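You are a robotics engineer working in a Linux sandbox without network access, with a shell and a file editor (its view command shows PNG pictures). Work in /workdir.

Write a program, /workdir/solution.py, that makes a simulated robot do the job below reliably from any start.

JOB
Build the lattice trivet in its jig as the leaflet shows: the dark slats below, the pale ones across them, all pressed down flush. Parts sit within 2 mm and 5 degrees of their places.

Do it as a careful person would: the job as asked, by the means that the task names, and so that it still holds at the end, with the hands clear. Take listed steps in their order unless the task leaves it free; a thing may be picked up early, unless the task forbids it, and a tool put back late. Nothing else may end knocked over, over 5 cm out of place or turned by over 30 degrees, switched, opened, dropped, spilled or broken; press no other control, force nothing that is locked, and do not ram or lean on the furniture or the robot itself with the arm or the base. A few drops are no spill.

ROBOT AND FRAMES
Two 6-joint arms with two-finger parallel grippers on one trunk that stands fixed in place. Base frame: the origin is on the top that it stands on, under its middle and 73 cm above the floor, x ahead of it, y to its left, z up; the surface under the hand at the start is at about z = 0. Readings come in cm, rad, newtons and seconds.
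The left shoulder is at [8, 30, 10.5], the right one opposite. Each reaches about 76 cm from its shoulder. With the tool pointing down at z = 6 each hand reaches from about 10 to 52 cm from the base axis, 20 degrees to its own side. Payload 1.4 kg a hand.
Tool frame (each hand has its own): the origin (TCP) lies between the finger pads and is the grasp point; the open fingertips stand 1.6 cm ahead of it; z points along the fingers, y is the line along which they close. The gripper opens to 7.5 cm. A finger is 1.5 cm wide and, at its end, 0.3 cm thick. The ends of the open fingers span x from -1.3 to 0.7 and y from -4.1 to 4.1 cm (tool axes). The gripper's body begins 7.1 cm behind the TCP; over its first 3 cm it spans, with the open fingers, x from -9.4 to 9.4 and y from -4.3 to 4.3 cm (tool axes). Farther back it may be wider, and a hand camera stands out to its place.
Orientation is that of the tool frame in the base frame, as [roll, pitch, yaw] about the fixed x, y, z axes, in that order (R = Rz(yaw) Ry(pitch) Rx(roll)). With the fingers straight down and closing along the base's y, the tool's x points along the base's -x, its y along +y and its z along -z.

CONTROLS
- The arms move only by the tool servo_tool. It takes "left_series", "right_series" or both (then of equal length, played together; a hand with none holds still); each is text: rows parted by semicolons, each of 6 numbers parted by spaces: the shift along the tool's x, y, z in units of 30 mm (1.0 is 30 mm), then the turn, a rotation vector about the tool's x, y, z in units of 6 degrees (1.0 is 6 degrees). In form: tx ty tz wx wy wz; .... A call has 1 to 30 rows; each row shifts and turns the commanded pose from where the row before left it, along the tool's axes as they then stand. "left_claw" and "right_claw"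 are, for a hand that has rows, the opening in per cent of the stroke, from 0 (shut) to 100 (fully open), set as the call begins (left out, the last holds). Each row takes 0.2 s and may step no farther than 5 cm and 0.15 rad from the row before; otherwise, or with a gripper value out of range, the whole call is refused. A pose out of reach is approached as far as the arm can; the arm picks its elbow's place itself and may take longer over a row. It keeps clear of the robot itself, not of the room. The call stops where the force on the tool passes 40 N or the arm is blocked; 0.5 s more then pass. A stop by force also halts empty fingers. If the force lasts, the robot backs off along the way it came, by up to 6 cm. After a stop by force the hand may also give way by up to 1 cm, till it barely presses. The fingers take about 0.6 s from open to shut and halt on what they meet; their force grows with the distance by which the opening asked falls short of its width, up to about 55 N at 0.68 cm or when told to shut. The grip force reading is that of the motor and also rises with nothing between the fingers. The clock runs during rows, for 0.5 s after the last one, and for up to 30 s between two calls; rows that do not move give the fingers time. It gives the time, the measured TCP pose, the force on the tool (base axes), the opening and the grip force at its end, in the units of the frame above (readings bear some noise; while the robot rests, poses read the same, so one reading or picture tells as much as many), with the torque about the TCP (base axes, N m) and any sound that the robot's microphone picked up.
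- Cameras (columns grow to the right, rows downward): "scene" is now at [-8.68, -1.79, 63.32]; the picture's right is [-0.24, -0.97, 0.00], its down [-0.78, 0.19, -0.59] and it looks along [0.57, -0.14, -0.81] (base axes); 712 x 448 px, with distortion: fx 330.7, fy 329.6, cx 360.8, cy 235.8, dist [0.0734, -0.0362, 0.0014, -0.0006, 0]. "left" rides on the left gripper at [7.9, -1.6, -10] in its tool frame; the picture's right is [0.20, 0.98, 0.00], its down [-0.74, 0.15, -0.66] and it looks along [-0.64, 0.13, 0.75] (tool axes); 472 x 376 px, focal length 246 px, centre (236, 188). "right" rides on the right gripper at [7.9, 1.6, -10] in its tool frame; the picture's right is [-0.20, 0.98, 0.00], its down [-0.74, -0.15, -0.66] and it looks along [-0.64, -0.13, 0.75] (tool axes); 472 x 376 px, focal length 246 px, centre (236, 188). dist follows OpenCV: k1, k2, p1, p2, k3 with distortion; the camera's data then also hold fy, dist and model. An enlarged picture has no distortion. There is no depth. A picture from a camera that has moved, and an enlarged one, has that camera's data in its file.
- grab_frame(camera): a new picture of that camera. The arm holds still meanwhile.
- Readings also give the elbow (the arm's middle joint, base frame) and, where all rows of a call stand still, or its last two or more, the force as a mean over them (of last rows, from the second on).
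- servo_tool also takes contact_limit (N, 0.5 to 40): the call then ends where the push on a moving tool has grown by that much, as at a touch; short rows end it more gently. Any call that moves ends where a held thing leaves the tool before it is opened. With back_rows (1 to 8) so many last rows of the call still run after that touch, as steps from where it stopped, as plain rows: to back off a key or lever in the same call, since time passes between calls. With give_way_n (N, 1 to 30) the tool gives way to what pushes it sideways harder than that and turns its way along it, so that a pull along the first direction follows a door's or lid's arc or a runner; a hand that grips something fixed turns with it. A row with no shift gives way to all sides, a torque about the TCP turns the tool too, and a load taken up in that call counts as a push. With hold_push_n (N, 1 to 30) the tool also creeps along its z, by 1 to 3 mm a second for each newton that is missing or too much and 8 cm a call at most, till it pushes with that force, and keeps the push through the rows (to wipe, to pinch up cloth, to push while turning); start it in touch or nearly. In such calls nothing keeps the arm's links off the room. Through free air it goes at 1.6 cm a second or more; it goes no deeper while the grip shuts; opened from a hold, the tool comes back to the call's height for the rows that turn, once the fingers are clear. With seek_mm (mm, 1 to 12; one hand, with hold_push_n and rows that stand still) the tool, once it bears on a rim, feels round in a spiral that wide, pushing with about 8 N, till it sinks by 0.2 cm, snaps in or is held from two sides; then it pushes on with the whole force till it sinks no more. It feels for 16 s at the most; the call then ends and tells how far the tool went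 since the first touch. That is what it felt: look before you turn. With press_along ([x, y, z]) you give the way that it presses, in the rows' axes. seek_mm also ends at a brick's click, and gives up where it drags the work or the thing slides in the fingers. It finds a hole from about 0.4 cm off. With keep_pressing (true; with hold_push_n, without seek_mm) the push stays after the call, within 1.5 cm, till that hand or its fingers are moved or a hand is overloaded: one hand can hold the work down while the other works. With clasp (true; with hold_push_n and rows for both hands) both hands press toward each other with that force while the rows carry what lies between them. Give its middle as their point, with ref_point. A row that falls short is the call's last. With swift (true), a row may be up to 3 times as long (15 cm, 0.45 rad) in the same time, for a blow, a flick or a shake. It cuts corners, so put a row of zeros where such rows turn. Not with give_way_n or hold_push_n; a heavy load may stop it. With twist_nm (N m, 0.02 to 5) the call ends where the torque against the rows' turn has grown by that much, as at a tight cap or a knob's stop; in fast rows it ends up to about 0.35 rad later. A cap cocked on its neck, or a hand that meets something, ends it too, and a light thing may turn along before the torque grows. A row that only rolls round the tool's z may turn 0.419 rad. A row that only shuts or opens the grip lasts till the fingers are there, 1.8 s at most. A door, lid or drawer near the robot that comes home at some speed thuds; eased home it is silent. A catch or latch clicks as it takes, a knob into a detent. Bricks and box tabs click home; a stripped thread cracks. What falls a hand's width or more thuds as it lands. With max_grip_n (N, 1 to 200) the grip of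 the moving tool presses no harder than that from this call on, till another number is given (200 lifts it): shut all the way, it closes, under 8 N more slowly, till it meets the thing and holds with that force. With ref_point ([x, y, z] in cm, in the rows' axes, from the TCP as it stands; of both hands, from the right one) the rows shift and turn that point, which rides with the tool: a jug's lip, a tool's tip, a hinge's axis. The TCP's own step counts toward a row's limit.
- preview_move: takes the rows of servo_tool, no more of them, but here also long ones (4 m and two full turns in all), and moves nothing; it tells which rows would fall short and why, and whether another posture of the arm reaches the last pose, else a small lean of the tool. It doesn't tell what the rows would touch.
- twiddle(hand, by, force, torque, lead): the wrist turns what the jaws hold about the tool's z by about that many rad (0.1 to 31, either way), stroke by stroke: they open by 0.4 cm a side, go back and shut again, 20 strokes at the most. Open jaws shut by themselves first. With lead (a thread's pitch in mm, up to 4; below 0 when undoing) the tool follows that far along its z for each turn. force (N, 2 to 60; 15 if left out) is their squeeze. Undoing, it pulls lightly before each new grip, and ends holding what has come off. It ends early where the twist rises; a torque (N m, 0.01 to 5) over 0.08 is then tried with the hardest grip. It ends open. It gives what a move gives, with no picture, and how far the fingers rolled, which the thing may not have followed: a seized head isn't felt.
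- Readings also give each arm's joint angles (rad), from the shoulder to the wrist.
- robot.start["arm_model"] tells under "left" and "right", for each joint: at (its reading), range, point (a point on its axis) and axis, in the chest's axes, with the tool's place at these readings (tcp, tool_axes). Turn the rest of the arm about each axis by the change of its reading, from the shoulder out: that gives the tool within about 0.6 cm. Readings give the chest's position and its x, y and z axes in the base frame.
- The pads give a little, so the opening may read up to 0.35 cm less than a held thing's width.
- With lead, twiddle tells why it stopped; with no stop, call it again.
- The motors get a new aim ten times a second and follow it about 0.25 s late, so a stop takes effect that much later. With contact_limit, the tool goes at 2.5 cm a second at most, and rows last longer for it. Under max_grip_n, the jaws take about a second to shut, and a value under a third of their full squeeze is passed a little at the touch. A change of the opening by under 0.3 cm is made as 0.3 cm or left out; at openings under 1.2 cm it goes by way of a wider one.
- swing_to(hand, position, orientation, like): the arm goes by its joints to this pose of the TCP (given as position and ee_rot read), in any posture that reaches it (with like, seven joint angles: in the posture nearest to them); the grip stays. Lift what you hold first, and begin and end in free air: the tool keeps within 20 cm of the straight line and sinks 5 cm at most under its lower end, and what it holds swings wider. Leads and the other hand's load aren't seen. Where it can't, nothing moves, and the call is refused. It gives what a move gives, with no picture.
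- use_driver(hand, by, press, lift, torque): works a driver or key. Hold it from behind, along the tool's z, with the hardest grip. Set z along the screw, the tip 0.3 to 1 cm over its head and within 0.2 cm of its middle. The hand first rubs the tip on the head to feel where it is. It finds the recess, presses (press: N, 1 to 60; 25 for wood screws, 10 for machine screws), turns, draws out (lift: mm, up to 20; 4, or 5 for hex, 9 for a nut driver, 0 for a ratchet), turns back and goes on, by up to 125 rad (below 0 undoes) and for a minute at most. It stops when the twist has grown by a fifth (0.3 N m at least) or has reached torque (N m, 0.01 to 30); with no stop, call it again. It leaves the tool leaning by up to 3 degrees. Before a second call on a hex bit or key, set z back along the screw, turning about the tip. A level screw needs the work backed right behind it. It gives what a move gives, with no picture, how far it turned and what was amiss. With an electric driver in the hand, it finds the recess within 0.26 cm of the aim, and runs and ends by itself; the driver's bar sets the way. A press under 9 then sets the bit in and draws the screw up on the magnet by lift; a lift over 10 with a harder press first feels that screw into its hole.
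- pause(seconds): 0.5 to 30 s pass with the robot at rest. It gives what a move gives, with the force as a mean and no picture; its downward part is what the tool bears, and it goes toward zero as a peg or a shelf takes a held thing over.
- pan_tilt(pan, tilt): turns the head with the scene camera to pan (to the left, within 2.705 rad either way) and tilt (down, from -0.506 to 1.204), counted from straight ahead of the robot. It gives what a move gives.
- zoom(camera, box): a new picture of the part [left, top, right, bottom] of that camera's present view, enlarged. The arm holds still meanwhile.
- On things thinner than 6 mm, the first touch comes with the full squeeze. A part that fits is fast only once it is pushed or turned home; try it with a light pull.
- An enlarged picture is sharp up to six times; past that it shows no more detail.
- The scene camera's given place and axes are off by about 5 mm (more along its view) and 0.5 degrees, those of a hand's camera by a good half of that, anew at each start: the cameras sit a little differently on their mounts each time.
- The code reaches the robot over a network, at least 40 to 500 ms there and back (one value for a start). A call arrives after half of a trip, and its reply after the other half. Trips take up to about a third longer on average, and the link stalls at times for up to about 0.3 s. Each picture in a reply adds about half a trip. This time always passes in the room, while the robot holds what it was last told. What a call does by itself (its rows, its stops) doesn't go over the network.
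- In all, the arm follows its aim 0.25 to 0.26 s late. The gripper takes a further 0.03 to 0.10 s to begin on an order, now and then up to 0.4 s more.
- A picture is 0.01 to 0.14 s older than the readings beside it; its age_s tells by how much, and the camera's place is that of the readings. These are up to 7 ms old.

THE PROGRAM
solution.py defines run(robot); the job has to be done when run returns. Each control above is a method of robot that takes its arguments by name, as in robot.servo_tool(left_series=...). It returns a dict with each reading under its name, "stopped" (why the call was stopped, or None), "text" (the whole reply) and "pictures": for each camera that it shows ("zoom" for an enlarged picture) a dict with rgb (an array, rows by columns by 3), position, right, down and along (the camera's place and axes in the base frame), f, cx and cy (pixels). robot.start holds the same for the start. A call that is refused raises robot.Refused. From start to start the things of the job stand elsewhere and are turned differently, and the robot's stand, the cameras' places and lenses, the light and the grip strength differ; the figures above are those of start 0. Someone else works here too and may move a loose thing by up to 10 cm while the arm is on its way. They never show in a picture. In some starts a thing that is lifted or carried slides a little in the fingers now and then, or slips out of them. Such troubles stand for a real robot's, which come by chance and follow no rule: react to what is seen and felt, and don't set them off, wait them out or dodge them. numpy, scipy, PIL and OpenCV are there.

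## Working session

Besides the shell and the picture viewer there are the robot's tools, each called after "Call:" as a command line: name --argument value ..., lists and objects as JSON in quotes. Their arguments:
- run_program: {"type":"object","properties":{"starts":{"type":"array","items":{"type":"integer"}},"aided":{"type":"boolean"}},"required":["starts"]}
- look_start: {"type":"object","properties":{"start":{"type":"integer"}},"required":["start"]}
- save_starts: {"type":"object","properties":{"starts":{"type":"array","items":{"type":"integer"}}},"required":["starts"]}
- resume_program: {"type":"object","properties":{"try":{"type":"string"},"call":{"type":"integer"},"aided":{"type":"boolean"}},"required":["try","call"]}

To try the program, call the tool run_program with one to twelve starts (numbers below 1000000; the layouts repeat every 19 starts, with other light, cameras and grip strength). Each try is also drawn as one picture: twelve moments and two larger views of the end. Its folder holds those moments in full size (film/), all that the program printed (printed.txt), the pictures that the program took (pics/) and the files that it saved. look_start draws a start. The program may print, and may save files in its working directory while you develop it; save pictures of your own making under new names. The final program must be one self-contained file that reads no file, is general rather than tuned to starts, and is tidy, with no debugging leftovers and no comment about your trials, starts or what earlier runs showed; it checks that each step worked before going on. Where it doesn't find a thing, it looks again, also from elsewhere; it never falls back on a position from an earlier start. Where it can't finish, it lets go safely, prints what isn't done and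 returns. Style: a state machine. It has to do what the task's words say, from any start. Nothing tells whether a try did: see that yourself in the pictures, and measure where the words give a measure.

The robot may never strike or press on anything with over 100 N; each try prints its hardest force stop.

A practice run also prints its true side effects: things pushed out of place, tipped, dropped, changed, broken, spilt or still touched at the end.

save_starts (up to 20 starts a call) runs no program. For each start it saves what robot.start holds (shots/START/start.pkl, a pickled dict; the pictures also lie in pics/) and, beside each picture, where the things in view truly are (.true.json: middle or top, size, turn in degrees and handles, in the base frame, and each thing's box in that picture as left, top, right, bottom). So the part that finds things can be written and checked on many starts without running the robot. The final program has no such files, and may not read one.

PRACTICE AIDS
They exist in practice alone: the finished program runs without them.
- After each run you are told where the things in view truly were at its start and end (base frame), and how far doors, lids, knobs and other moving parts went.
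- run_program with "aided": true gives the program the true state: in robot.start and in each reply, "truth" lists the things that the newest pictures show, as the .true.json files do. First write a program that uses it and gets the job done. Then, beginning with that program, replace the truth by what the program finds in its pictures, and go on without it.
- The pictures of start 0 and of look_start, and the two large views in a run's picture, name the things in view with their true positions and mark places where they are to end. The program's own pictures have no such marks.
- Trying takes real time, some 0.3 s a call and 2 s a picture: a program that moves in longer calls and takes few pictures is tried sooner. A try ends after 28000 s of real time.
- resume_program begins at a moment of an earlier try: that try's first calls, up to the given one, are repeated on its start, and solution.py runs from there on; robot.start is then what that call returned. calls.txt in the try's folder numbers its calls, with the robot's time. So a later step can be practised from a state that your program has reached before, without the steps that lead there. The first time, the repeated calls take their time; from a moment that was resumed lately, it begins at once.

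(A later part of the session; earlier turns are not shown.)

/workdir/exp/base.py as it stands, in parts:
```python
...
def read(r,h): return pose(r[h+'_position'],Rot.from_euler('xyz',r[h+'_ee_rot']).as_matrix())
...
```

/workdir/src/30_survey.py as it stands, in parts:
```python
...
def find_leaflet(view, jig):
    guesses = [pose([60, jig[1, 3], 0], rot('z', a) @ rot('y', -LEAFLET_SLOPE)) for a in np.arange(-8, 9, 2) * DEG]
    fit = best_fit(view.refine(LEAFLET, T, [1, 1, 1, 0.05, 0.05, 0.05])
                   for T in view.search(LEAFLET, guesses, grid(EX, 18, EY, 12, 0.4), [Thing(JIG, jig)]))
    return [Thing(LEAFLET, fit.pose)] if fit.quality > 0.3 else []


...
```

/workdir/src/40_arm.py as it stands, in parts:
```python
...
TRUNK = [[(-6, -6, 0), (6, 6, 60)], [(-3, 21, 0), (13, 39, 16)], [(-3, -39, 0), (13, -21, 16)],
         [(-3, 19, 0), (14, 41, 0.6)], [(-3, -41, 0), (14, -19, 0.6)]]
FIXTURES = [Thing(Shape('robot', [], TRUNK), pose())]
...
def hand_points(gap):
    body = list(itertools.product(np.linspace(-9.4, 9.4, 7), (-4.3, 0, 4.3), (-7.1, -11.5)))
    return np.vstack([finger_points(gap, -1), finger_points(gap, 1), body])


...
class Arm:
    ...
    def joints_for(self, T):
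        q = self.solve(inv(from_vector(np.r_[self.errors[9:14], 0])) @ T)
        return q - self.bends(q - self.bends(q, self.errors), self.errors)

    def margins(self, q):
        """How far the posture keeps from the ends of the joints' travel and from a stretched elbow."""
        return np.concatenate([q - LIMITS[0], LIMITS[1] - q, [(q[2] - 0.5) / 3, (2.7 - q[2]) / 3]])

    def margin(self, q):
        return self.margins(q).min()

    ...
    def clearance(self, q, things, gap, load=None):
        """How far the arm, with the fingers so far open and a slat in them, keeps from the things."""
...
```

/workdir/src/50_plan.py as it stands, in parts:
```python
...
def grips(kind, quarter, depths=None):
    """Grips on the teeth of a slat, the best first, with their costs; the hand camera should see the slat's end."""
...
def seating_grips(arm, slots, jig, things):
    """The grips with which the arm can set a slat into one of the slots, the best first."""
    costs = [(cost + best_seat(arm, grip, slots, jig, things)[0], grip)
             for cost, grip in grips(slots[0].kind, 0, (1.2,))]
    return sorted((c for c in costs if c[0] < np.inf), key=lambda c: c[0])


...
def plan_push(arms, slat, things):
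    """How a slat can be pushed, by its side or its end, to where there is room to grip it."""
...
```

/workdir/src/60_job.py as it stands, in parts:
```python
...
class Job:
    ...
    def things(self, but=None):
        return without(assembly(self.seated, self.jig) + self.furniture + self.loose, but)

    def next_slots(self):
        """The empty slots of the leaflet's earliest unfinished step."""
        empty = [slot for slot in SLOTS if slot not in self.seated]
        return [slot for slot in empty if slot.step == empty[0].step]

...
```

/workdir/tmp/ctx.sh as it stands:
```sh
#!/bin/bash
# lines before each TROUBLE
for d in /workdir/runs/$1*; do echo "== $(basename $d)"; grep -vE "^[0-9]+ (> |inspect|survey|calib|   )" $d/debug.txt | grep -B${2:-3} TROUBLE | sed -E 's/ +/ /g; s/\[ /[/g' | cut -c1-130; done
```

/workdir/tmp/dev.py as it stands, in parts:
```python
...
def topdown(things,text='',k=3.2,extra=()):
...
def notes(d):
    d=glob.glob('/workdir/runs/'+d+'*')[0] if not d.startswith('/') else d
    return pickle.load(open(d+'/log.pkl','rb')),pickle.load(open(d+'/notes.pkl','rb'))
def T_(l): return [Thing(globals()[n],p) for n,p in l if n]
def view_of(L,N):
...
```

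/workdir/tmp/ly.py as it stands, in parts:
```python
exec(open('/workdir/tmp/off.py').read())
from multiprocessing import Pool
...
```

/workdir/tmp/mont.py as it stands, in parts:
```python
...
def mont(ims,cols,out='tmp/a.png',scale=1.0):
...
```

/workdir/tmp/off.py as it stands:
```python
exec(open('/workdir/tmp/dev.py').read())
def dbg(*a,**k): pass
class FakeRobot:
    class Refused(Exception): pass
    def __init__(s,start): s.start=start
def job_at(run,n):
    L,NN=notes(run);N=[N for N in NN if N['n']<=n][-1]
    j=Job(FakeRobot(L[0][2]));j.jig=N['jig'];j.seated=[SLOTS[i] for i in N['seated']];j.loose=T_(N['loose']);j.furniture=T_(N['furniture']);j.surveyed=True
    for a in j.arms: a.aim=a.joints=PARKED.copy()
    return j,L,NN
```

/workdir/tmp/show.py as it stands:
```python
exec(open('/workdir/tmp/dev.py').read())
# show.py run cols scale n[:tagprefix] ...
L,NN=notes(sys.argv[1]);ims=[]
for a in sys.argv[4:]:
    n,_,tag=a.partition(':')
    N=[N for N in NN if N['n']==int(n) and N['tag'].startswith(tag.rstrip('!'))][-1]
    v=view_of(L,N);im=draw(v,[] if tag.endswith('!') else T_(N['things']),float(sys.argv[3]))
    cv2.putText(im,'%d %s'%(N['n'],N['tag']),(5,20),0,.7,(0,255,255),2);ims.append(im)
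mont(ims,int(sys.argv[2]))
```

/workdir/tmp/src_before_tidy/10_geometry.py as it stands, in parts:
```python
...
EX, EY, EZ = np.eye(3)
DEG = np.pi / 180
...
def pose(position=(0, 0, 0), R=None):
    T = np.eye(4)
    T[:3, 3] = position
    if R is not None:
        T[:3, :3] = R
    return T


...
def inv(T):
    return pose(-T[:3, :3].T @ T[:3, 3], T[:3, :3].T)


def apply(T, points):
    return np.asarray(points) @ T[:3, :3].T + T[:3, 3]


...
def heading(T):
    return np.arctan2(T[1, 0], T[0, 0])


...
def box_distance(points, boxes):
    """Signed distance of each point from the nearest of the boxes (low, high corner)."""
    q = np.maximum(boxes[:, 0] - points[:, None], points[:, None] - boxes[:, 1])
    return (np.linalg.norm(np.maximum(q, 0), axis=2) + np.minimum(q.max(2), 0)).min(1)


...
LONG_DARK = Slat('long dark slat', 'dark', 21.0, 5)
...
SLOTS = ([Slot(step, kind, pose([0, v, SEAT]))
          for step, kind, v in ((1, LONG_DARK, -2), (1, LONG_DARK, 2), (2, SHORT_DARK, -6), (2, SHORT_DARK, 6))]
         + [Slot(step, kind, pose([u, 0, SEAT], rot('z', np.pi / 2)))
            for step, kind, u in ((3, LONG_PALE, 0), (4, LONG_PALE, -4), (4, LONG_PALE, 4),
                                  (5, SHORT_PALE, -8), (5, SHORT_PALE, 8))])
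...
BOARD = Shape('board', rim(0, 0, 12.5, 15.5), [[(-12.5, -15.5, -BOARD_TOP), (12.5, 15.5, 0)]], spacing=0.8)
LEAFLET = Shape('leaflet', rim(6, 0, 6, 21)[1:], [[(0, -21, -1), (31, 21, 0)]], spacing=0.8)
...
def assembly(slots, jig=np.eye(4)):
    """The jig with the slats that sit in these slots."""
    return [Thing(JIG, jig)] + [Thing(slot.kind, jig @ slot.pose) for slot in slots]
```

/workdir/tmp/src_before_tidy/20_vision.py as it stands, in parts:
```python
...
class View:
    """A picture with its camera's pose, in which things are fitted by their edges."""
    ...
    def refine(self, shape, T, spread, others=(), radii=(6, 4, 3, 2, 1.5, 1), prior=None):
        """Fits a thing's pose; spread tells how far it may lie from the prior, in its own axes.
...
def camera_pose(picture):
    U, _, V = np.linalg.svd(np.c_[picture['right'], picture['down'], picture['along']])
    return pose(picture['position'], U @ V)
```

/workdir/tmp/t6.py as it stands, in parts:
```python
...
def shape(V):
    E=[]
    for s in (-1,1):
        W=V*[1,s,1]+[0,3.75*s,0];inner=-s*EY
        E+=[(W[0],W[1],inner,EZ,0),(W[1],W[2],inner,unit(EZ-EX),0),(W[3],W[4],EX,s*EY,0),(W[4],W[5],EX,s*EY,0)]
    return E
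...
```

```bash
cd /workdir; bash tmp/ctx.sh 022_start64 14 | cut -c1-230; bash tmp/ctx.sh 022_start57 14 | cut -c1-230;  bash tmp/ctx.sh 022_start72 14 | cut -c1-230
```

```text
== 022_start64
158 plan left long pale slat att 0 cost 2.2 grip [4.5 -0. 1.57] [-0.17 0. -0.98] 2.7
161 lying q 0.82/129 [-0.12 0.05 0.1 -1.77 1.09 -0.2 ]
164 lying q 0.77/115 [-0.14 -0.13 0.04 -5.04 0.03 0.08]
166 at grasp [0.03 -0.02 0.06] [-0.04 -0.02 -0.05 0.06 -0.44 -0.12]
167 gap 1.12 held [-4.1 0.01 2.42]
169 held q 0.55/33 [-0.17 -0.02 0.08 0.06 -0.03 -0.45]
171 held q 0.59/34 [0.09 -0. 0.05 0.06 -0.01 0.12]
171 jig q 0.72/569 [-0.06 0.01 0.02 -0.19 0.15 -0.08]
173 held q 0.60/34 [0.02 -0. 0.05 0.05 -0.01 0.14]
173 jig q 0.72/522 [-0.05 0.02 0. -0.13 0.09 0.02]
186 held q 0.64/34 [0.02 -0. 0.03 0.02 0. 0.21]
186 jig q 0.69/443 [-0.27 -0.04 -0.07 -0.01 0.3 -0.23]
191 jig q 0.67/633 [-0.12 -0.02 0.02 -0.07 0.11 -0.25]
191 verify 4 q 0.78 [0.32 -0.01 1.13 0.32 0.16 0.64]
191 TROUBLE the long pale slat does not sit flush
201 TROUBLE a short dark slat does not sit in its place
201 plan left long pale slat att 0 cost 2.9 grip [4.49 -0. 1.53] [-0.05 0. -1. ] 2.7
204 lying q 0.84/113 [0.03 0.1 0.06 -3.86 0.89 -0.86]
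206 lying q 0.89/82 [0.17 0.02 0.03 0.17 0.46 0.08]
207 at grasp [-0.08 -0.01 0.1 ] [0.01 -0.08 -0.11 -0.13 0.05 -0.02]
208 gap 1.1 held [-4.42 0.07 1.86]
210 held q 0.65/33 [0.1 0.02 -0.01 -0.02 0.02 0.23]
210 lay at [15. 6. 1.1] 100.0
212 held q 0.63/33 [-0. -0.01 -0. 0.01 0.02 0. ]
225 plan left short dark slat att 1 cost 2.7 grip [5.47 1.54 0. ] [-0.09 -1. -0. ] 3.7
228 lying q 0.58/62 [-0.28 0.05 -0.03 0.09 -0.27 0.1 ]
230 lying q 0.50/77 [0.04 -0.18 -0.03 0.63 0.04 -0.03]
232 at grasp [-0.01 0. -0.01] [0.01 0.01 0.01 -0.11 0.02 -0.12]
233 gap 1.12 held [5.31 0. 2. ]
233 TROUBLE the fingers did not close on the short dark slat as they should
== 022_start57
75 plan left long dark slat att 0 cost 2.5 grip [-9.08 0. 1.54] [0.09 -0. -1. ] 2.7
77 lying q 0.70/63 [0.45 -0.31 -0.1 -0.17 -0.95 -0.34]
80 lying q 0.68/66 [0.03 0.16 0.01 -0.37 -0.2 -0.1 ]
81 at grasp [0.05 0.09 0.05] [-0.03 0.1 -0.05 0.02 0.26 -0.11]
82 gap 1.14 held [8.93 -0.08 2.42]
84 held q 0.66/49 [0.01 0.03 -0.01 0.03 0. 0.04]
87 held q 0.58/48 [0.01 0.01 0. 0.14 0.01 0.1 ]
87 jig q 0.66/245 [0.01 0.27 -0.14 0.13 0.12 -0.34]
89 held q 0.41/49 [-0.09 0.01 -0. -0.11 0.01 0. ]
89 jig q 0.65/226 [-0.05 0.34 -0.13 0.12 0.05 -0.47]
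95 held q 0.46/49 [0.16 0.03 -0. 0.04 0. -0.09]
95 jig q 0.65/224 [0.25 0.3 -0.37 0.43 -0.35 -0.28]
100 jig q 0.66/271 [0.1 0.21 -0.11 0.3 -0.11 -0.24]
100 verify 0 q 0.52 [-0.46 -0.04 0.13 -0.46 0.04 0.15]
100 TROUBLE the long dark slat does not sit flush
== 022_start72
160 at grasp [-0.08 0.02 -0.04] [0.06 0.06 0.03 -0.01 -0.09 -0.09]
161 gap 1.12 held [-4.22 -0.07 2.31]
163 held q 0.54/34 [0.06 0.01 0.06 -0.06 0.03 -0.21]
166 held q 0.53/34 [-0.1 0.01 0.05 -0.05 0.02 -0.04]
166 jig q 0.62/572 [0.11 -0.05 -0.03 0.13 0.06 0.02]
169 held q 0.54/34 [-0.01 0. 0.02 -0.07 0.01 0.01]
169 jig q 0.60/512 [0.18 0.14 -0. 0.09 0.13 -0.2 ]
181 held q 0.54/33 [0.04 0.01 0.02 -0. 0. 0.07]
181 jig q 0.57/430 [0.3 -0.03 -0.16 -0.01 -0.24 -0.13]
186 jig q 0.60/629 [0.11 -0.02 0.02 0.14 0. -0.13]
186 verify 4 q 0.76 [-0. -0.01 -0.11 -0. -0.04 -0.04]
186 plan right long pale slat att 0 cost 1.5 grip [-4.5 0. 1.57] [0.17 0. -0.98] 2.7
190 lying q 0.78/127 [-0.33 -0.01 -0.08 -0.86 0.87 0.21]
192 lying q 0.14/91 [3.5 0.11 -0.01 -1.2 0.05 -0.74]
192 TROUBLE the long pale slat is not where it was
--
238 plan right long pale slat att 0 cost 3.4 grip [-4.54 0. 1.59] [0.41 0. -0.91] 2.7
240 lying q 0.74/122 [0. -0.23 -0.13 -0.59 0.84 -0.27]
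242 lying q 0.70/113 [-0.18 0.07 0.1 -2.02 0.57 -0.06]
243 at grasp [-0.01 -0.05 0.03] [-0. -0.05 -0.04 0.08 -0.19 0.34]
244 gap 1.12 held [-3.49 0.07 3.34]
246 held q 0.65/41 [-0.22 0.01 -0.03 0.09 0.01 0.16]
249 held q 0.65/39 [-0.04 0. 0.03 0.11 -0.01 -0.02]
249 jig q 0.66/590 [0.21 -0.07 0.08 -0.03 0.07 0.23]
252 held q 0.66/39 [-0.01 -0. 0.02 0.04 -0.01 -0.06]
252 jig q 0.63/554 [0.23 -0.08 0.06 -0.06 0.03 0.2 ]
259 held q 0.63/39 [-0.1 -0.02 0.02 0.11 -0.03 -0.3 ]
259 jig q 0.61/431 [0.17 0.17 -0.19 0.43 -0.19 0.06]
264 jig q 0.70/629 [0.08 0.01 0.01 0.19 -0.02 -0.01]
264 verify 5 q 0.82 [0.41 -0.03 0.2 0.4 -0.11 0.58]
264 TROUBLE the long pale slat does not sit flush
```

```bash
cd /workdir; cat > tmp/d72.py <<'E'
exec(open('/workdir/tmp/off.py').read())
j,L,NN=job_at('022_start72',344)
print(j.jig[:3,3],heading(j.jig)/DEG,[SLOTS.index(s) for s in j.seated],[(t.shape.name,t.pose[:3,3]) for t in j.loose],[(t.shape.look,t.pose[:3,3],heading(t.pose)/DEG) for t in j.furniture])
slots=j.next_slots();things=j.things()
for a in j.arms:
    g=seating_grips(a,slots,j.jig,things);print(a.name,len(g),[round(c,2) for c,_ in g[:10]])
j2,L2,NN2=job_at('022_start58',91)
print(j2.jig[:3,3],heading(j2.jig)/DEG,[(t.shape.look,t.pose[:3,3],heading(t.pose)/DEG) for t in j2.furniture])
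mont([topdown(j.things(),'72',5),topdown(j2.things(),'58',5)],2)
E
python tmp/d72.py; sed -n 284,300p runs/022_start72/debug.txt | cut -c1-200; grep "survey " runs/022_start72/debug.txt | cut -c1-80; grep "calib q" runs/022_start72/debug.txt
```

```text
[37.63 11.79  3.9 ] 175.5472488367335 [0, 1, 2, 3, 4, 6, 5, 8] [] [('board', array([34.84, 38.45,  0.9 ]), np.float64(92.71004673766804)), ('board', array([ 34.86, -22.52,   0.9 ]), np.float64(90.54308486784015)), ('leaflet', array([42.23, 22.  , -0.14]), np.float64(-3.9752402324923892))]
left 0 []
right 0 []
[35.05  2.14  3.9 ] 89.92107396581913 [('board', array([33.27, 33.32,  0.9 ]), np.float64(99.64533354484617)), ('board', array([ 32.97, -26.42,   0.9 ]), np.float64(86.8009806475854)), ('leaflet', array([52.95,  2.11,  0.51]), np.float64(-0.10118946608121786))]
335 plan right short pale slat att 0 cost 1.1 grip [ 0.49 -0.    1.53] [-0.05  0.   -1.  ] 2.7
335 > pick t 545 cpu 71
338 lying q 0.73/76 [-0.14  0.38 -0.07 -1.38 -0.24  0.52]
340 lying q 0.65/76 [ 0.02 -0.01 -0.04 -0.48 -0.43  0.09]
341 at grasp [-0.05 -0.02  0.03] [-0.02 -0.05 -0.03  0.15  0.2   0.22]
342 gap 1.12 held [-0.39  0.05  1.58]
344 held q 0.51/35 [ 0.02 -0.02 -0.   -0.07  0.   -0.07]
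344 > deliver t 555 cpu 71
344 > lay_down t 555 cpu 71
344 lay at [ 27. -24.   2.] -160.00000000000003
346 held q 0.63/33 [ 0.04 -0.02 -0.02  0.11  0.01 -0.16]
349 > choose t 564 cpu 73
349 plan right short pale slat att 0 cost 0.7 grip [ 0.49 -0.    1.53] [-0.05  0.   -1.  ] 2.7
349 > pick t 564 cpu 73
351 lying q 0.75/76 [-0.11  0.04 -0.06  0.21 -0.47  0.23]
353 lying q 0.70/76 [-0.01  0.01 -0.02 -0.05  0.04 -0.09]
355 at grasp [-0.08 -0.04 -0.09] [ 0.1  -0.01  0.09 -0.14  0.2   0.06]
2 > survey t 6 cpu 0
10 survey jig q 0.72 False
10 survey 2 0 [('long dark slat', ([30.55, 27.35,  2.  ]), 0), ('long pale slat'
35 > survey t 81 cpu 14
45 survey jig q 0.72 [ 0. -0. -0.  0.  0. -0.]
45 survey 2 0 [('long dark slat', ([30.55, 27.35,  2.  ]), 0), ('long pale slat'
143 > survey t 248 cpu 33
153 survey jig q 0.74 [ 0.01  0.    0.01  0.04 -0.03 -0.02]
153 survey 3 4 [('long pale slat', ([39.22, -8.93,  1.83]), 0), ('long pale slat
195 > survey t 336 cpu 47
204 survey jig q 0.73 [ 0.03 -0.    0.03  0.01 -0.04 -0.01]
204 survey 3 5 [('long pale slat', ([ 40.87, -25.28,   2.  ]), 0), ('long pale s
12 calib q 0.67 [ 1.11  0.31 -0.3   3.58  2.04  0.48] [-0.73  2.13  0.46  2.38  3.18 -1.21]
14 calib q 0.63 [-0.06 -0.42 -0.16 -0.62 -0.19 -0.26] [-0.06  0.13  0.22 -0.43  0.4   0.39]
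16 calib q 0.64 [-0.02 -0.06  0.17  0.53 -0.48  0.02] [ 0.03  0.2   0.3   0.63  0.29 -0.18]
19 calib q 0.66 [-0.06  0.04 -0.03  0.07 -0.31 -0.24] [ 0.16 -0.02 -0.16 -0.21 -0.32 -0.11]
21 calib q 0.71 [ 0.24  0.03  0.02 -0.12 -0.3  -0.28] [-0.07  0.09  0.02  0.06 -0.42 -0.02]
26 calib q 0.70 [-0.19  0.15  0.76  2.09  0.61 -2.06] [ 0.34 -0.    0.68 -2.62  0.07 -1.46]
28 calib q 0.77 [ 0.08  0.08  0.18 -0.05  0.06 -0.36] [-0.19  0.11  0.01  0.18 -0.27 -0.19]
31 calib q 0.71 [ 0.31  0.07 -0.05  0.39 -0.13 -0.34] [ 0.01  0.15 -0.19 -0.05  0.26 -0.47]
33 calib q 0.67 [-0.02 -0.04  0.02  0.21 -0.08  0.33] [-0.03  0.07  0.09  0.36  0.03  0.17]
35 calib q 0.66 [-0.1   0.01  0.07  0.19  0.12  0.04] [ 0.    0.    0.08  0.14  0.   -0.17]
```

View /workdir/tmp/a.png

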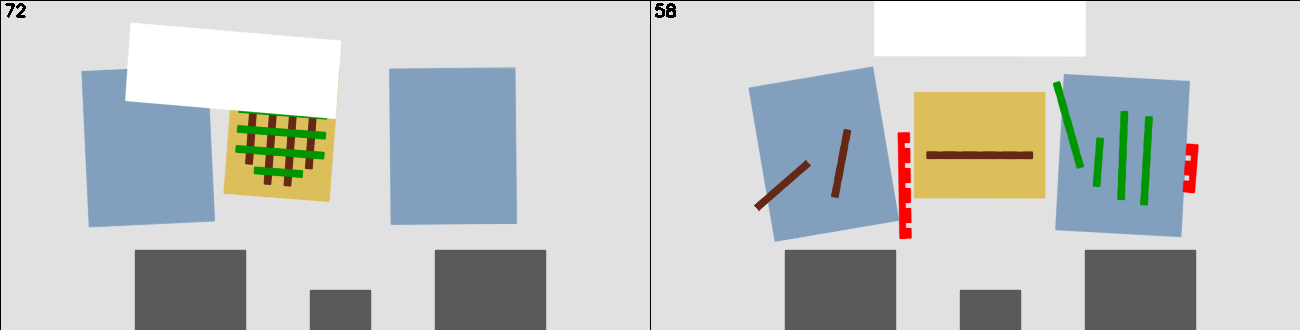

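```bash
cd /workdir; python tmp/show.py 022_start72 2 0.62 10:survey 204:survey; cp tmp/a.png tmp/b.png; python tmp/show.py 022_start58 1 1 91:survey; for d in runs/019* runs/02[012]*; do echo $d $(grep -E "^[0-9]+ survey [0-9]" $d/debug.txt | awk '{printf "%s ",$3}'); done
```

```text
runs/019_start0 3 3 3 3
runs/019_start1 3 3 3 3 3
runs/019_start2 3 3 3 3 3
runs/019_start9 3 3 3 3 3 3
runs/020_start41 3 3 3 3
runs/020_start43 3 3 3 3
runs/020_start44 3 3 3 3
runs/020_start45 3 3 3 3 3 3
runs/020_start46 3 3 3 3
runs/020_start48 3 3 3 3 3
runs/020_start49 3 3 3 3
runs/020_start50 3 3 3 3 3
runs/021_start42 3 3 3 3
runs/021_start51 3 3 3 3 3 3
runs/021_start52 3 3 3 3
runs/021_start53 3 3 3 3 3 3
runs/021_start54 3 3 3 3 3
runs/021_start55 3 3 3 3
runs/021_start56 3 3 3 3
runs/021_start69 3 3 3 3
runs/022_start57 3 3 3 3
runs/022_start58 3 3 3 3 3 3 3 3
runs/022_start59 3 3 3 3 3
runs/022_start60 3 3 3 3
runs/022_start61 3 3 3 3 3
runs/022_start62 3 3 3 3 3
runs/022_start64 3 3 3 3 3 3 3
runs/022_start72 2 2 3 3
```

View /workdir/tmp/b.png

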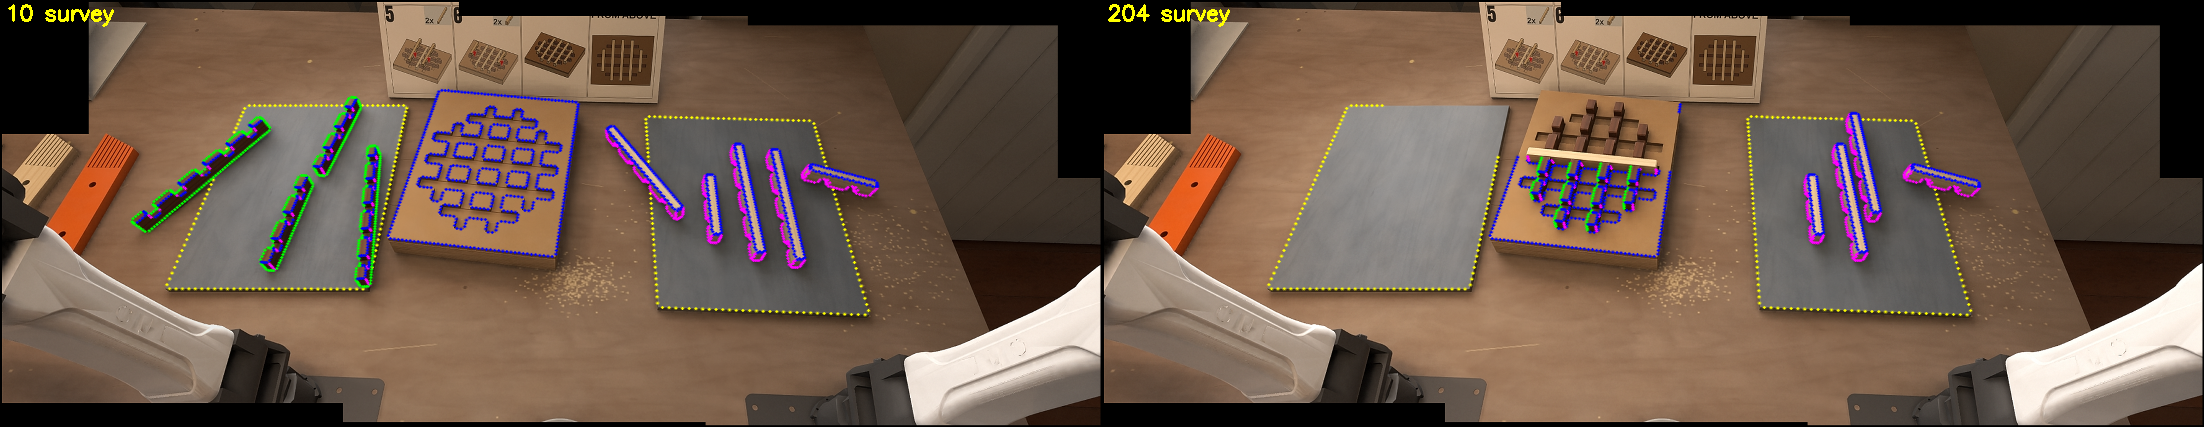

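View /workdir/tmp/a.png

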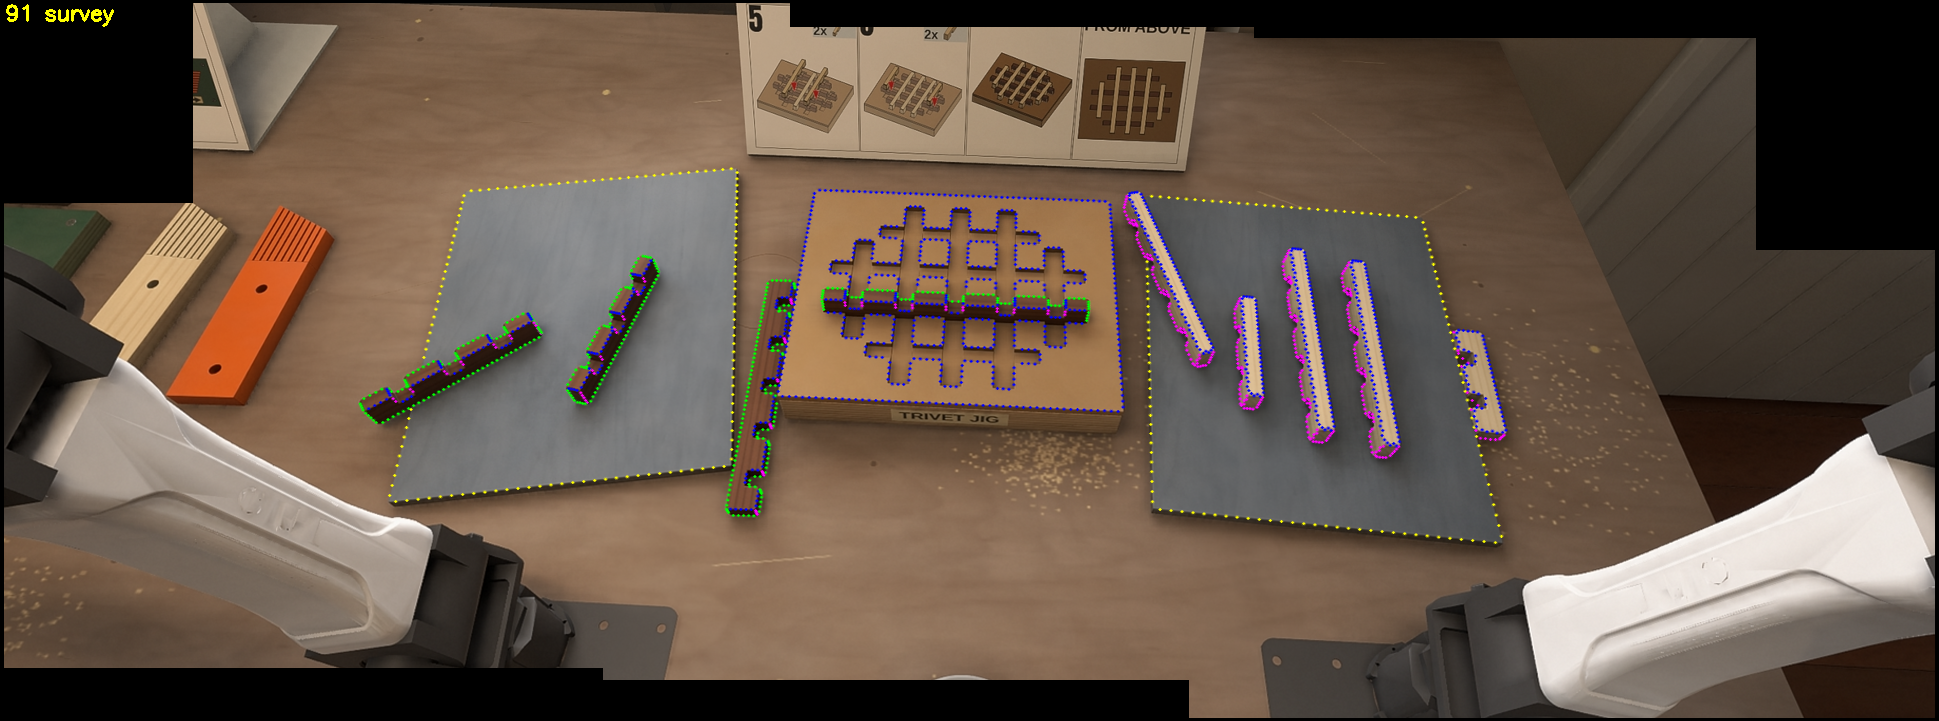

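```bash
cd /workdir; cat > tmp/lf.py <<'E'
exec(open('/workdir/tmp/off.py').read())
from multiprocessing import Pool
def one(d):
    L,NN=notes(d);out=[]
    tr=[t for t in L[0][2].get('truth',[]) if t['name']=='trivet leaflet']
    S=[N for N in NN if N['tag']=='survey']
    for N in (S[0],S[-1]):
        v=view_of(L,N);f=T_(N['furniture']);old=[t for t in f if t.shape is LEAFLET]
        try: new=find_leaflet(v,N['jig'])
        except TypeError: new=find_leaflet(v,assembly([SLOTS[i] for i in N['seated']],N['jig'])+[t for t in f if t.shape is BOARD])
        q=new and v.refine(LEAFLET,new[0].pose,[.01]*3+[.001]*3,assembly([SLOTS[i] for i in N['seated']],N['jig']),radii=(1,))
        c=lambda l:l and np.r_[apply(l[0].pose,[15,0,0]),heading(l[0].pose)/DEG]
        out.append((d[-11:],N['n'],tr and np.r_[tr[0]['centre'],tr[0]['yaw']+90],c(new),q and 'q %.2f/%d'%q[1:]))
    return out
if __name__=='__main__':
    for r in sum(Pool(2).map(one,sorted(glob.glob('/workdir/runs/019*')+glob.glob('/workdir/runs/02*'))),[]): print(*r)
E
python tmp/lf.py; grep "plan \|push\|lay at" runs/019_start1/debug.txt | cut -c1-150 | head -5
```

```text
/019_start0 10 [67.3 -7.4 13.3  0. ] [] []
/019_start0 364 [67.3 -7.4 13.3  0. ] [] []
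/019_start1 10 [62.5  2.  13.3  0. ] [] []
/019_start1 394 [62.5  2.  13.3  0. ] [] []
/019_start2 10 [67.5 12.  13.3  0. ] [] []
/019_start2 356 [67.5 12.  13.3  0. ] [] []
/019_start9 10 [62.5  7.  13.3  0. ] [] []
/019_start9 388 [62.5  7.  13.3  0. ] [] []
020_start41 10 [66.7 -6.  13.3  0. ] [] []
020_start41 335 [66.7 -6.  13.3  0. ] [] []
020_start43 10 [68.2 -3.6 13.3  0. ] [] []
020_start43 363 [68.2 -3.6 13.3  0. ] [] []
020_start44 10 [57.4 -3.5 13.3 -1. ] [] []
020_start44 410 [57.4 -3.5 13.3 -1. ] [] []
020_start45 10 [67.5 12.7 13.3 -2. ] [] []
020_start45 376 [67.5 12.7 13.3 -2. ] [] []
020_start46 10 [67.9  2.9 13.3  1. ] [] []
020_start46 387 [67.9  2.9 13.3  1. ] [] []
020_start48 10 [66.3  3.6 13.3  0. ] [] []
020_start48 339 [66.3  3.6 13.3  0. ] [] []
020_start49 10 [67.2 -2.4 13.3  0. ] [] []
020_start49 304 [67.2 -2.4 13.3  0. ] [] []
020_start50 10 [66.8  2.9 13.3 -1. ] [] []
020_start50 416 [66.8  2.9 13.3 -1. ] [53.2   9.31 14.   -2.75] q 0.01/46
021_start42 10 [66.   1.2 13.3 -2. ] [] []
021_start42 322 [66.   1.2 13.3 -2. ] [] []
021_start51 10 [67.   5.6 13.3  3. ] [] []
021_start51 434 [67.   5.6 13.3  3. ] [] []
021_start52 10 [67.3 -3.9 13.3  0. ] [] []
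021_start52 286 [67.3 -3.9 13.3  0. ] [] []
021_start53 10 [62.7  8.1 13.3  0. ] [] []
021_start53 383 [62.7  8.1 13.3  0. ] [60.94  8.46 13.08  0.88] q 0.89/30
021_start54 10 [ 66.6 -11.   13.3  -3. ] [] []
021_start54 342 [ 66.6 -11.   13.3  -3. ] [] []
021_start55 10 [68.  10.2 13.3  0. ] [] []
021_start55 342 [68.  10.2 13.3  0. ] [49.75 20.53 12.07  3.01] q 0.14/42
021_start56 10 [57.5 12.  13.3  0. ] [] []
021_start56 410 [57.5 12.  13.3  0. ] [] []
021_start69 10 [66.8  2.9 13.3 -1. ] [] []
021_start69 358 [66.8  2.9 13.3 -1. ] [52.44  8.47 13.71 -1.7 ] q 0.01/46
022_start57 10 [67.3 -7.4 13.3  0. ] [] []
022_start57 381 [67.3 -7.4 13.3  0. ] [] []
022_start58 10 [62.5  2.  13.3  0. ] [] []
022_start58 127 [62.5  2.  13.3  0. ] [] []
022_start59 10 [67.5 12.  13.3  0. ] [] []
022_start59 365 [67.5 12.  13.3  0. ] [] []
022_start60 10 [66.7 -6.  13.3  0. ] [] []
022_start60 290 [66.7 -6.  13.3  0. ] [] []
022_start61 10 [66.   1.2 13.3 -2. ] [] []
022_start61 340 [66.   1.2 13.3 -2. ] [] []
022_start62 10 [68.2 -3.6 13.3  0. ] [] []
022_start62 344 [68.2 -3.6 13.3  0. ] [] []
022_start64 10 [67.5 12.7 13.3 -2. ] [] []
022_start64 421 [67.5 12.7 13.3 -2. ] [] []
022_start72 10 [62.7  8.1 13.3  0. ] [] []
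022_start72 204 [62.7  8.1 13.3  0. ] [60.95  9.22 13.08  1.36] q 0.90/30
44 plan left long dark slat att 0 cost 1.5 grip [-2.49  0.    1.53] [ 0.05  0.   -1.  ] 2.7
100 plan right long dark slat att 1 cost 5.1 grip [-9.13  1.37  0.  ] [-0.17 -0.98 -0.  ] 3.0
156 plan left short dark slat att 0 cost 1.0 grip [ 2.49 -0.    1.53] [-0.05  0.   -1.  ] 2.7
180 plan left short dark slat att 0 cost 1.0 grip [ 2.49 -0.    1.53] [-0.05  0.   -1.  ] 2.7
213 plan right long pale slat att 0 cost 1.2 grip [ 4.49 -0.    1.53] [-0.05  0.   -1.  ] 2.7
```

```bash
cd /workdir; cat > tmp/d58.py <<'E'
exec(open('/workdir/tmp/off.py').read())
j,L,NN=job_at('022_start58',91)
s=[t for t in j.loose if t.shape is LONG_DARK][0];things=j.things(s)
print(s.pose)
R=[]
for a in j.arms:
    for cost,g in grips(s.shape,1):
        for play in (1.5,.8):
            T=s.pose@g;q=a.joints_for(T)
            R.append((min(a.margin(q),a.margin(a.joints_for(pose(EZ*3)@T))),a.clearance(q,things,2.2+play),a.name,round(cost,2),g[:3,3],g[:3,2],play,a.margins(q).argmin()))
R.sort(key=lambda r:-min(r[0]*5,r[1]))
for r in R[:25]: print('%.3f %.2f'%r[:2],*r[2:])
print(plan_push(j.arms,s,things))
E
python tmp/d58.py
```

```text
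[[ 1.    0.    0.02 26.99]
 [ 0.02 -0.   -1.   17.15]
 [-0.    1.   -0.    0.6 ]
 [ 0.    0.    0.    1.  ]]
0.331 -0.07 left 1.68 [9.35 1.54 0.  ] [-0.09 -1.   -0.  ] 0.8 13
0.340 -0.07 left 1.28 [9.24 1.34 0.  ] [-0.09 -1.   -0.  ] 0.8 13
0.310 -0.07 left 1.63 [9.26 1.53 0.  ] [ 0.05 -1.   -0.  ] 0.8 13
0.307 -0.07 left 1.23 [9.19 1.33 0.  ] [ 0.05 -1.   -0.  ] 0.8 13
0.266 -0.07 left 1.81 [9.16 1.57 0.  ] [ 0.17 -0.98 -0.  ] 0.8 13
0.264 -0.07 left 1.41 [9.13 1.37 0.  ] [ 0.17 -0.98 -0.  ] 0.8 13
0.223 -0.08 left 2.38 [9.07 1.59 0.  ] [ 0.29 -0.96 -0.  ] 0.8 13
0.222 -0.08 left 1.98 [9.06 1.39 0.  ] [ 0.29 -0.96 -0.  ] 0.8 13
0.182 -0.08 left 3.05 [8.99 1.59 0.  ] [ 0.41 -0.91 -0.  ] 0.8 13
0.180 -0.11 left 2.65 [9.   1.39 0.  ] [ 0.41 -0.91 -0.  ] 0.8 13
0.303 -0.13 left 1.25 [5.77 1.54 0.  ] [-0.09 -1.   -0.  ] 0.8 13
0.300 -0.13 left 0.85 [5.67 1.34 0.  ] [-0.09 -1.   -0.  ] 0.8 13
0.257 -0.13 left 1.2 [5.68 1.53 0.  ] [ 0.05 -1.   -0.  ] 0.8 13
0.255 -0.13 left 0.8 [5.61 1.33 0.  ] [ 0.05 -1.   -0.  ] 0.8 13
0.218 -0.14 left 1.38 [5.59 1.57 0.  ] [ 0.17 -0.98 -0.  ] 0.8 13
0.216 -0.14 left 0.98 [5.55 1.37 0.  ] [ 0.17 -0.98 -0.  ] 0.8 13
0.180 -0.14 left 1.95 [5.5  1.59 0.  ] [ 0.29 -0.96 -0.  ] 0.8 13
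0.178 -0.14 left 1.55 [5.49 1.39 0.  ] [ 0.29 -0.96 -0.  ] 0.8 13
0.140 -0.14 left 2.22 [5.43 1.39 0.  ] [ 0.41 -0.91 -0.  ] 0.8 13
0.142 -0.14 left 2.62 [5.41 1.59 0.  ] [ 0.41 -0.91 -0.  ] 0.8 13
0.104 -0.15 left 3.3 [5.34 1.55 0.  ] [ 0.52 -0.86 -0.  ] 0.8 13
-0.021 -0.15 right 3.3 [5.34 1.55 0.  ] [ 0.52 -0.86 -0.  ] 0.8 12
0.141 -0.15 left 3.72 [8.91 1.55 0.  ] [ 0.52 -0.86 -0.  ] 0.8 13
0.084 -0.18 left 5.23 [-9.96  1.33  0.  ] [ 0.05 -1.   -0.  ] 1.5 13
0.084 -0.18 left 5.23 [-9.96  1.33  0.  ] [ 0.05 -1.   -0.  ] 0.8 13
None
```

```bash
cd /workdir; cat >> tmp/d58.py <<'E'
print()
for r in [r for r in R if r[4][0]<-7 and r[6]==.8 and r[0]>-0.02][:30]: 
    a=j.arms[r[2]=='right'];g=[g for c,g in grips(s.shape,1) if np.allclose(g[:3,3],r[4]) and np.allclose(g[:3,2],r[5])][0]
    T=s.pose@g;P=apply(T,hand_points(3.0))
    print('%.3f %.2f'%r[:2],*r[2:],'way',np.sign(g[0,0]),['%s %.2f'%(t.shape.look,box_distance(apply(inv(t.pose),P),t.shape.boxes).min()) for t in things+FIXTURES if box_distance(apply(inv(t.pose),P),t.shape.boxes).min()<1])
E
python tmp/d58.py | tail -32; sed -i 's/v=view_of(L,N);f=/v=view_of(L,dict(N,hidden=[]));f=/' tmp/lf.py; python tmp/lf.py
```

```text
None

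0.084 -0.18 left 5.23 [-9.96  1.33  0.  ] [ 0.05 -1.   -0.  ] 0.8 13 way -1.0 ['robot -0.18']
0.040 -0.18 right 5.23 [-9.96  1.33  0.  ] [ 0.05 -1.   -0.  ] 0.8 12 way -1.0 ['robot -0.18']
0.027 -0.18 right 5.63 [-9.89  1.53  0.  ] [ 0.05 -1.   -0.  ] 0.8 12 way -1.0 ['robot -0.18']
0.087 -0.18 left 5.63 [-9.89  1.53  0.  ] [ 0.05 -1.   -0.  ] 0.8 13 way -1.0 ['robot -0.18']
0.151 -0.18 left 5.67 [-9.94  1.39  0.  ] [-0.34 -0.94 -0.  ] 0.8 13 way -1.0 ['jig 0.08', 'robot -0.18']
0.155 -0.19 left 6.07 [-9.74  1.59  0.  ] [-0.34 -0.94 -0.  ] 0.8 13 way -1.0 ['jig 0.28', 'robot -0.19']
0.107 -0.20 left 5.28 [-9.91  1.34  0.  ] [-0.09 -1.   -0.  ] 0.8 13 way -1.0 ['robot -0.20']
0.110 -0.20 left 5.68 [-9.8   1.54  0.  ] [-0.09 -1.   -0.  ] 0.8 13 way -1.0 ['robot -0.20']
0.110 -0.20 right 5.98 [-10.09   1.39   0.  ] [ 0.29 -0.96 -0.  ] 0.8 12 way -1.0 ['robot -0.20']
0.048 -0.20 left 5.98 [-10.09   1.39   0.  ] [ 0.29 -0.96 -0.  ] 0.8 13 way -1.0 ['robot -0.20']
0.107 -0.21 right 6.38 [-10.08   1.59   0.  ] [ 0.29 -0.96 -0.  ] 0.8 12 way -1.0 ['robot -0.21']
0.050 -0.21 left 6.38 [-10.08   1.59   0.  ] [ 0.29 -0.96 -0.  ] 0.8 13 way -1.0 ['robot -0.21']
0.128 -0.21 left 5.46 [-9.89  1.38  0.  ] [-0.21 -0.98 -0.  ] 0.8 13 way -1.0 ['robot -0.21']
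0.131 -0.22 left 5.86 [-9.75  1.58  0.  ] [-0.21 -0.98 -0.  ] 0.8 13 way -1.0 ['robot -0.22']
0.066 -0.22 left 5.41 [-10.02   1.37   0.  ] [ 0.17 -0.98 -0.  ] 0.8 13 way -1.0 ['robot -0.22']
0.080 -0.22 right 5.41 [-10.02   1.37   0.  ] [ 0.17 -0.98 -0.  ] 0.8 12 way -1.0 ['robot -0.22']
0.068 -0.22 left 5.81 [-9.99  1.57  0.  ] [ 0.17 -0.98 -0.  ] 0.8 13 way -1.0 ['robot -0.22']
0.076 -0.22 right 5.81 [-9.99  1.57  0.  ] [ 0.17 -0.98 -0.  ] 0.8 12 way -1.0 ['robot -0.22']
0.135 -0.23 right 6.65 [-10.15   1.39   0.  ] [ 0.41 -0.91 -0.  ] 0.8 12 way -1.0 ['robot -0.23']
0.032 -0.23 left 6.65 [-10.15   1.39   0.  ] [ 0.41 -0.91 -0.  ] 0.8 13 way -1.0 ['robot -0.23']
0.034 -0.25 left 7.05 [-10.16   1.59   0.  ] [ 0.41 -0.91 -0.  ] 0.8 13 way -1.0 ['robot -0.25']
0.132 -0.25 right 7.05 [-10.16   1.59   0.  ] [ 0.41 -0.91 -0.  ] 0.8 12 way -1.0 ['robot -0.25']
0.110 -0.29 right 1.23 [-9.19  1.33  0.  ] [-0.05 -1.   -0.  ] 0.8 12 way 1.0 ['robot -0.29']
0.011 -0.30 right 1.81 [-9.16  1.57  0.  ] [-0.17 -0.98 -0.  ] 0.8 12 way 1.0 ['robot -0.30']
0.020 -0.30 right 1.41 [-9.13  1.37  0.  ] [-0.17 -0.98 -0.  ] 0.8 12 way 1.0 ['robot -0.30']
0.102 -0.31 right 1.63 [-9.26  1.53  0.  ] [-0.05 -1.   -0.  ] 0.8 12 way 1.0 ['robot -0.29']
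0.017 -0.34 left 7.32 [-10.19   1.35   0.  ] [ 0.52 -0.86 -0.  ] 0.8 13 way -1.0 ['robot -0.31']
0.020 -0.35 left 7.72 [-10.24   1.55   0.  ] [ 0.52 -0.86 -0.  ] 0.8 13 way -1.0 ['robot -0.31']
-0.002 -0.36 left 2.07 [-9.41  1.59  0.  ] [ 0.34 -0.94 -0.  ] 0.8 13 way 1.0 ['robot -0.32']
-0.004 -0.36 left 1.67 [-9.21  1.39  0.  ] [ 0.34 -0.94 -0.  ] 0.8 13 way 1.0 ['robot -0.29']
/019_start0 10 [67.3 -7.4 13.3  0. ] [65.4  -7.86 13.56  0.45] q 0.90/70
/019_start0 364 [67.3 -7.4 13.3  0. ] [65.35 -7.74 13.64  0.48] q 0.90/70
/019_start1 10 [62.5  2.  13.3  0. ] [59.63  1.79 13.6   0.07] q 0.89/82
/019_start1 394 [62.5  2.  13.3  0. ] [59.58  1.8  13.67  0.35] q 0.88/82
/019_start2 10 [67.5 12.  13.3  0. ] [65.43 11.74 13.53 -0.26] q 0.89/79
/019_start2 356 [67.5 12.  13.3  0. ] [65.35 11.71 13.63 -0.08] q 0.89/79
/019_start9 10 [62.5  7.  13.3  0. ] [59.26  7.52 13.57  0.2 ] q 0.89/82
/019_start9 388 [62.5  7.  13.3  0. ] [59.18  7.54 13.67  0.41] q 0.90/82
020_start41 10 [66.7 -6.  13.3  0. ] [64.22 -6.61 13.6   0.17] q 0.91/74
020_start41 335 [66.7 -6.  13.3  0. ] [64.15 -6.6  13.71  0.47] q 0.91/74
020_start43 10 [68.2 -3.6 13.3  0. ] [65.72 -2.97 13.61  0.1 ] q 0.88/74
020_start43 363 [68.2 -3.6 13.3  0. ] [65.64 -2.93 13.72  0.38] q 0.89/74
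020_start44 10 [57.4 -3.5 13.3 -1. ] [55.14 -3.42 13.57 -0.76] q 0.90/82
020_start44 410 [57.4 -3.5 13.3 -1. ] [55.15 -3.43 13.57 -0.72] q 0.91/82
020_start45 10 [67.5 12.7 13.3 -2. ] [65.27 12.59 13.54 -1.79] q 0.90/78
020_start45 376 [67.5 12.7 13.3 -2. ] [65.26 12.56 13.54 -1.96] q 0.88/78
020_start46 10 [67.9  2.9 13.3  1. ] [66.98  3.59 13.64  0.94] q 0.88/76
020_start46 387 [67.9  2.9 13.3  1. ] [66.95  3.58 13.68  0.98] q 0.88/76
020_start48 10 [66.3  3.6 13.3  0. ] [64.16  3.6  13.63 -0.56] q 0.89/80
020_start48 339 [66.3  3.6 13.3  0. ] [64.14  3.58 13.6  -0.46] q 0.90/80
020_start49 10 [67.2 -2.4 13.3  0. ] [65.06 -2.12 13.6   0.54] q 0.87/72
020_start49 304 [67.2 -2.4 13.3  0. ] [65.05 -2.13 13.64  0.76] q 0.87/73
020_start50 10 [66.8  2.9 13.3 -1. ] [64.93  2.96 13.58 -1.34] q 0.90/79
020_start50 416 [66.8  2.9 13.3 -1. ] [64.9   2.99 13.62 -1.29] q 0.90/79
021_start42 10 [66.   1.2 13.3 -2. ] [63.56  1.62 13.58 -1.67] q 0.89/82
021_start42 322 [66.   1.2 13.3 -2. ] [63.52  1.65 13.66 -1.32] q 0.88/82
021_start51 10 [67.   5.6 13.3  3. ] [65.59  4.75 13.63  2.37] q 0.91/77
021_start51 434 [67.   5.6 13.3  3. ] [65.52  4.78 13.72  2.59] q 0.91/77
021_start52 10 [67.3 -3.9 13.3  0. ] [64.83 -3.52 13.61  0.14] q 0.90/74
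021_start52 286 [67.3 -3.9 13.3  0. ] [64.69 -3.48 13.75  0.37] q 0.91/74
021_start53 10 [62.7  8.1 13.3  0. ] [60.59  8.5  13.58  0.15] q 0.87/54
021_start53 383 [62.7  8.1 13.3  0. ] [53.7  20.44 13.14 -4.55] q 0.05/49
021_start54 10 [ 66.6 -11.   13.3  -3. ] [ 64.19 -11.58  13.53  -3.19] q 0.90/77
021_start54 342 [ 66.6 -11.   13.3  -3. ] [ 64.17 -11.59  13.55  -3.07] q 0.90/77
021_start55 10 [68.  10.2 13.3  0. ] [65.64 10.58 13.57 -0.49] q 0.90/79
021_start55 342 [68.  10.2 13.3  0. ] [65.69 10.61 13.55 -0.75] q 0.89/79
021_start56 10 [57.5 12.  13.3  0. ] [55.99 12.77 13.57  0.34] q 0.89/76
021_start56 410 [57.5 12.  13.3  0. ] [55.98 12.75 13.56  0.41] q 0.89/76
021_start69 10 [66.8  2.9 13.3 -1. ] [63.92  1.98 13.59 -1.26] q 0.90/77
021_start69 358 [66.8  2.9 13.3 -1. ] [63.9   1.97 13.62 -1.37] q 0.89/77
022_start57 10 [67.3 -7.4 13.3  0. ] [65.3  -7.84 13.51  0.65] q 0.90/70
022_start57 381 [67.3 -7.4 13.3  0. ] [65.13 -7.78 13.7   0.22] q 0.89/71
022_start58 10 [62.5  2.  13.3  0. ] [60.31  2.1  13.58 -0.14] q 0.90/82
022_start58 127 [62.5  2.  13.3  0. ] [60.31  2.07 13.59 -0.26] q 0.90/82
022_start59 10 [67.5 12.  13.3  0. ] [64.43 11.72 13.56 -0.6 ] q 0.91/76
022_start59 365 [67.5 12.  13.3  0. ] [64.4  11.72 13.61 -0.63] q 0.91/76
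022_start60 10 [66.7 -6.  13.3  0. ] [65.42 -5.58 13.6   0.41] q 0.90/75
022_start60 290 [66.7 -6.  13.3  0. ] [65.36 -5.5  13.67  0.66] q 0.90/75
022_start61 10 [66.   1.2 13.3 -2. ] [62.61  0.77 13.59 -1.45] q 0.88/82
022_start61 340 [66.   1.2 13.3 -2. ] [62.5   0.82 13.71 -1.33] q 0.88/82
022_start62 10 [68.2 -3.6 13.3  0. ] [65.61 -4.15 13.62 -0.33] q 0.89/73
022_start62 344 [68.2 -3.6 13.3  0. ] [65.52 -4.09 13.71 -0.2 ] q 0.89/74
022_start64 10 [67.5 12.7 13.3 -2. ] [65.09 13.25 13.47 -1.74] q 0.89/78
022_start64 421 [67.5 12.7 13.3 -2. ] [65.05 13.24 13.48 -1.78] q 0.87/78
022_start72 10 [62.7  8.1 13.3  0. ] [] []
022_start72 204 [62.7  8.1 13.3  0. ] [49.26 21.51 13.1  -3.98] q 0.03/49
```

```bash
cd /workdir; cat > tmp/base.py <<'E'
exec(open('/workdir/tmp/off.py').read())
L,NN=notes('022_start58')
ims=[]
for n in (0,):
    p=L[0][2]['pictures']['scene'];print({k:v for k,v in p.items() if k!='rgb'})
for n,(k,a,r) in enumerate(L[:12]):
    if k in('start','grab_frame') :
        p=r['pictures']['scene'];v=View(p,camera_pose(p));im=cv2.resize(p['rgb'][...,::-1],None,fx=2.6,fy=2.6,interpolation=cv2.INTER_CUBIC)
        C=inv(v.camera);K=np.array([[p['f'],0,p['cx']],[0,p.get('fy',p['f']),p['cy']],[0,0,1]])
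        for b in TRUNK[1:3]:
            c=np.array(list(itertools.product(*np.array(b,float).T)))
            px=cv2.projectPoints(apply(C,c),np.zeros(3),np.zeros(3),K,np.array(p.get('dist',[0]*5),float))[0][:,0]*2.6
            for i in range(8):
                for m in (1,2,4):
                    if not i&m: cv2.line(im,tuple(px[i].astype(int)),tuple(px[i|m].astype(int)),(0,255,0),1)
        ims.append(im[500:])
mont(ims,1)
E
python tmp/base.py
```

```text
{'position': array([-8.21, -0.15, 63.64]), 'right': array([-0.02, -1.  ,  0.  ]), 'down': array([-0.78,  0.02, -0.62]), 'along': array([ 0.62, -0.01, -0.78]), 'f': 307.6, 'cx': 360.8, 'cy': 235.8, 'fy': 306.7, 'dist': array([ 0.07, -0.04,  0.  , -0.  ,  0.  ]), 'model': 'radial', 'age_s': 0.033}
```

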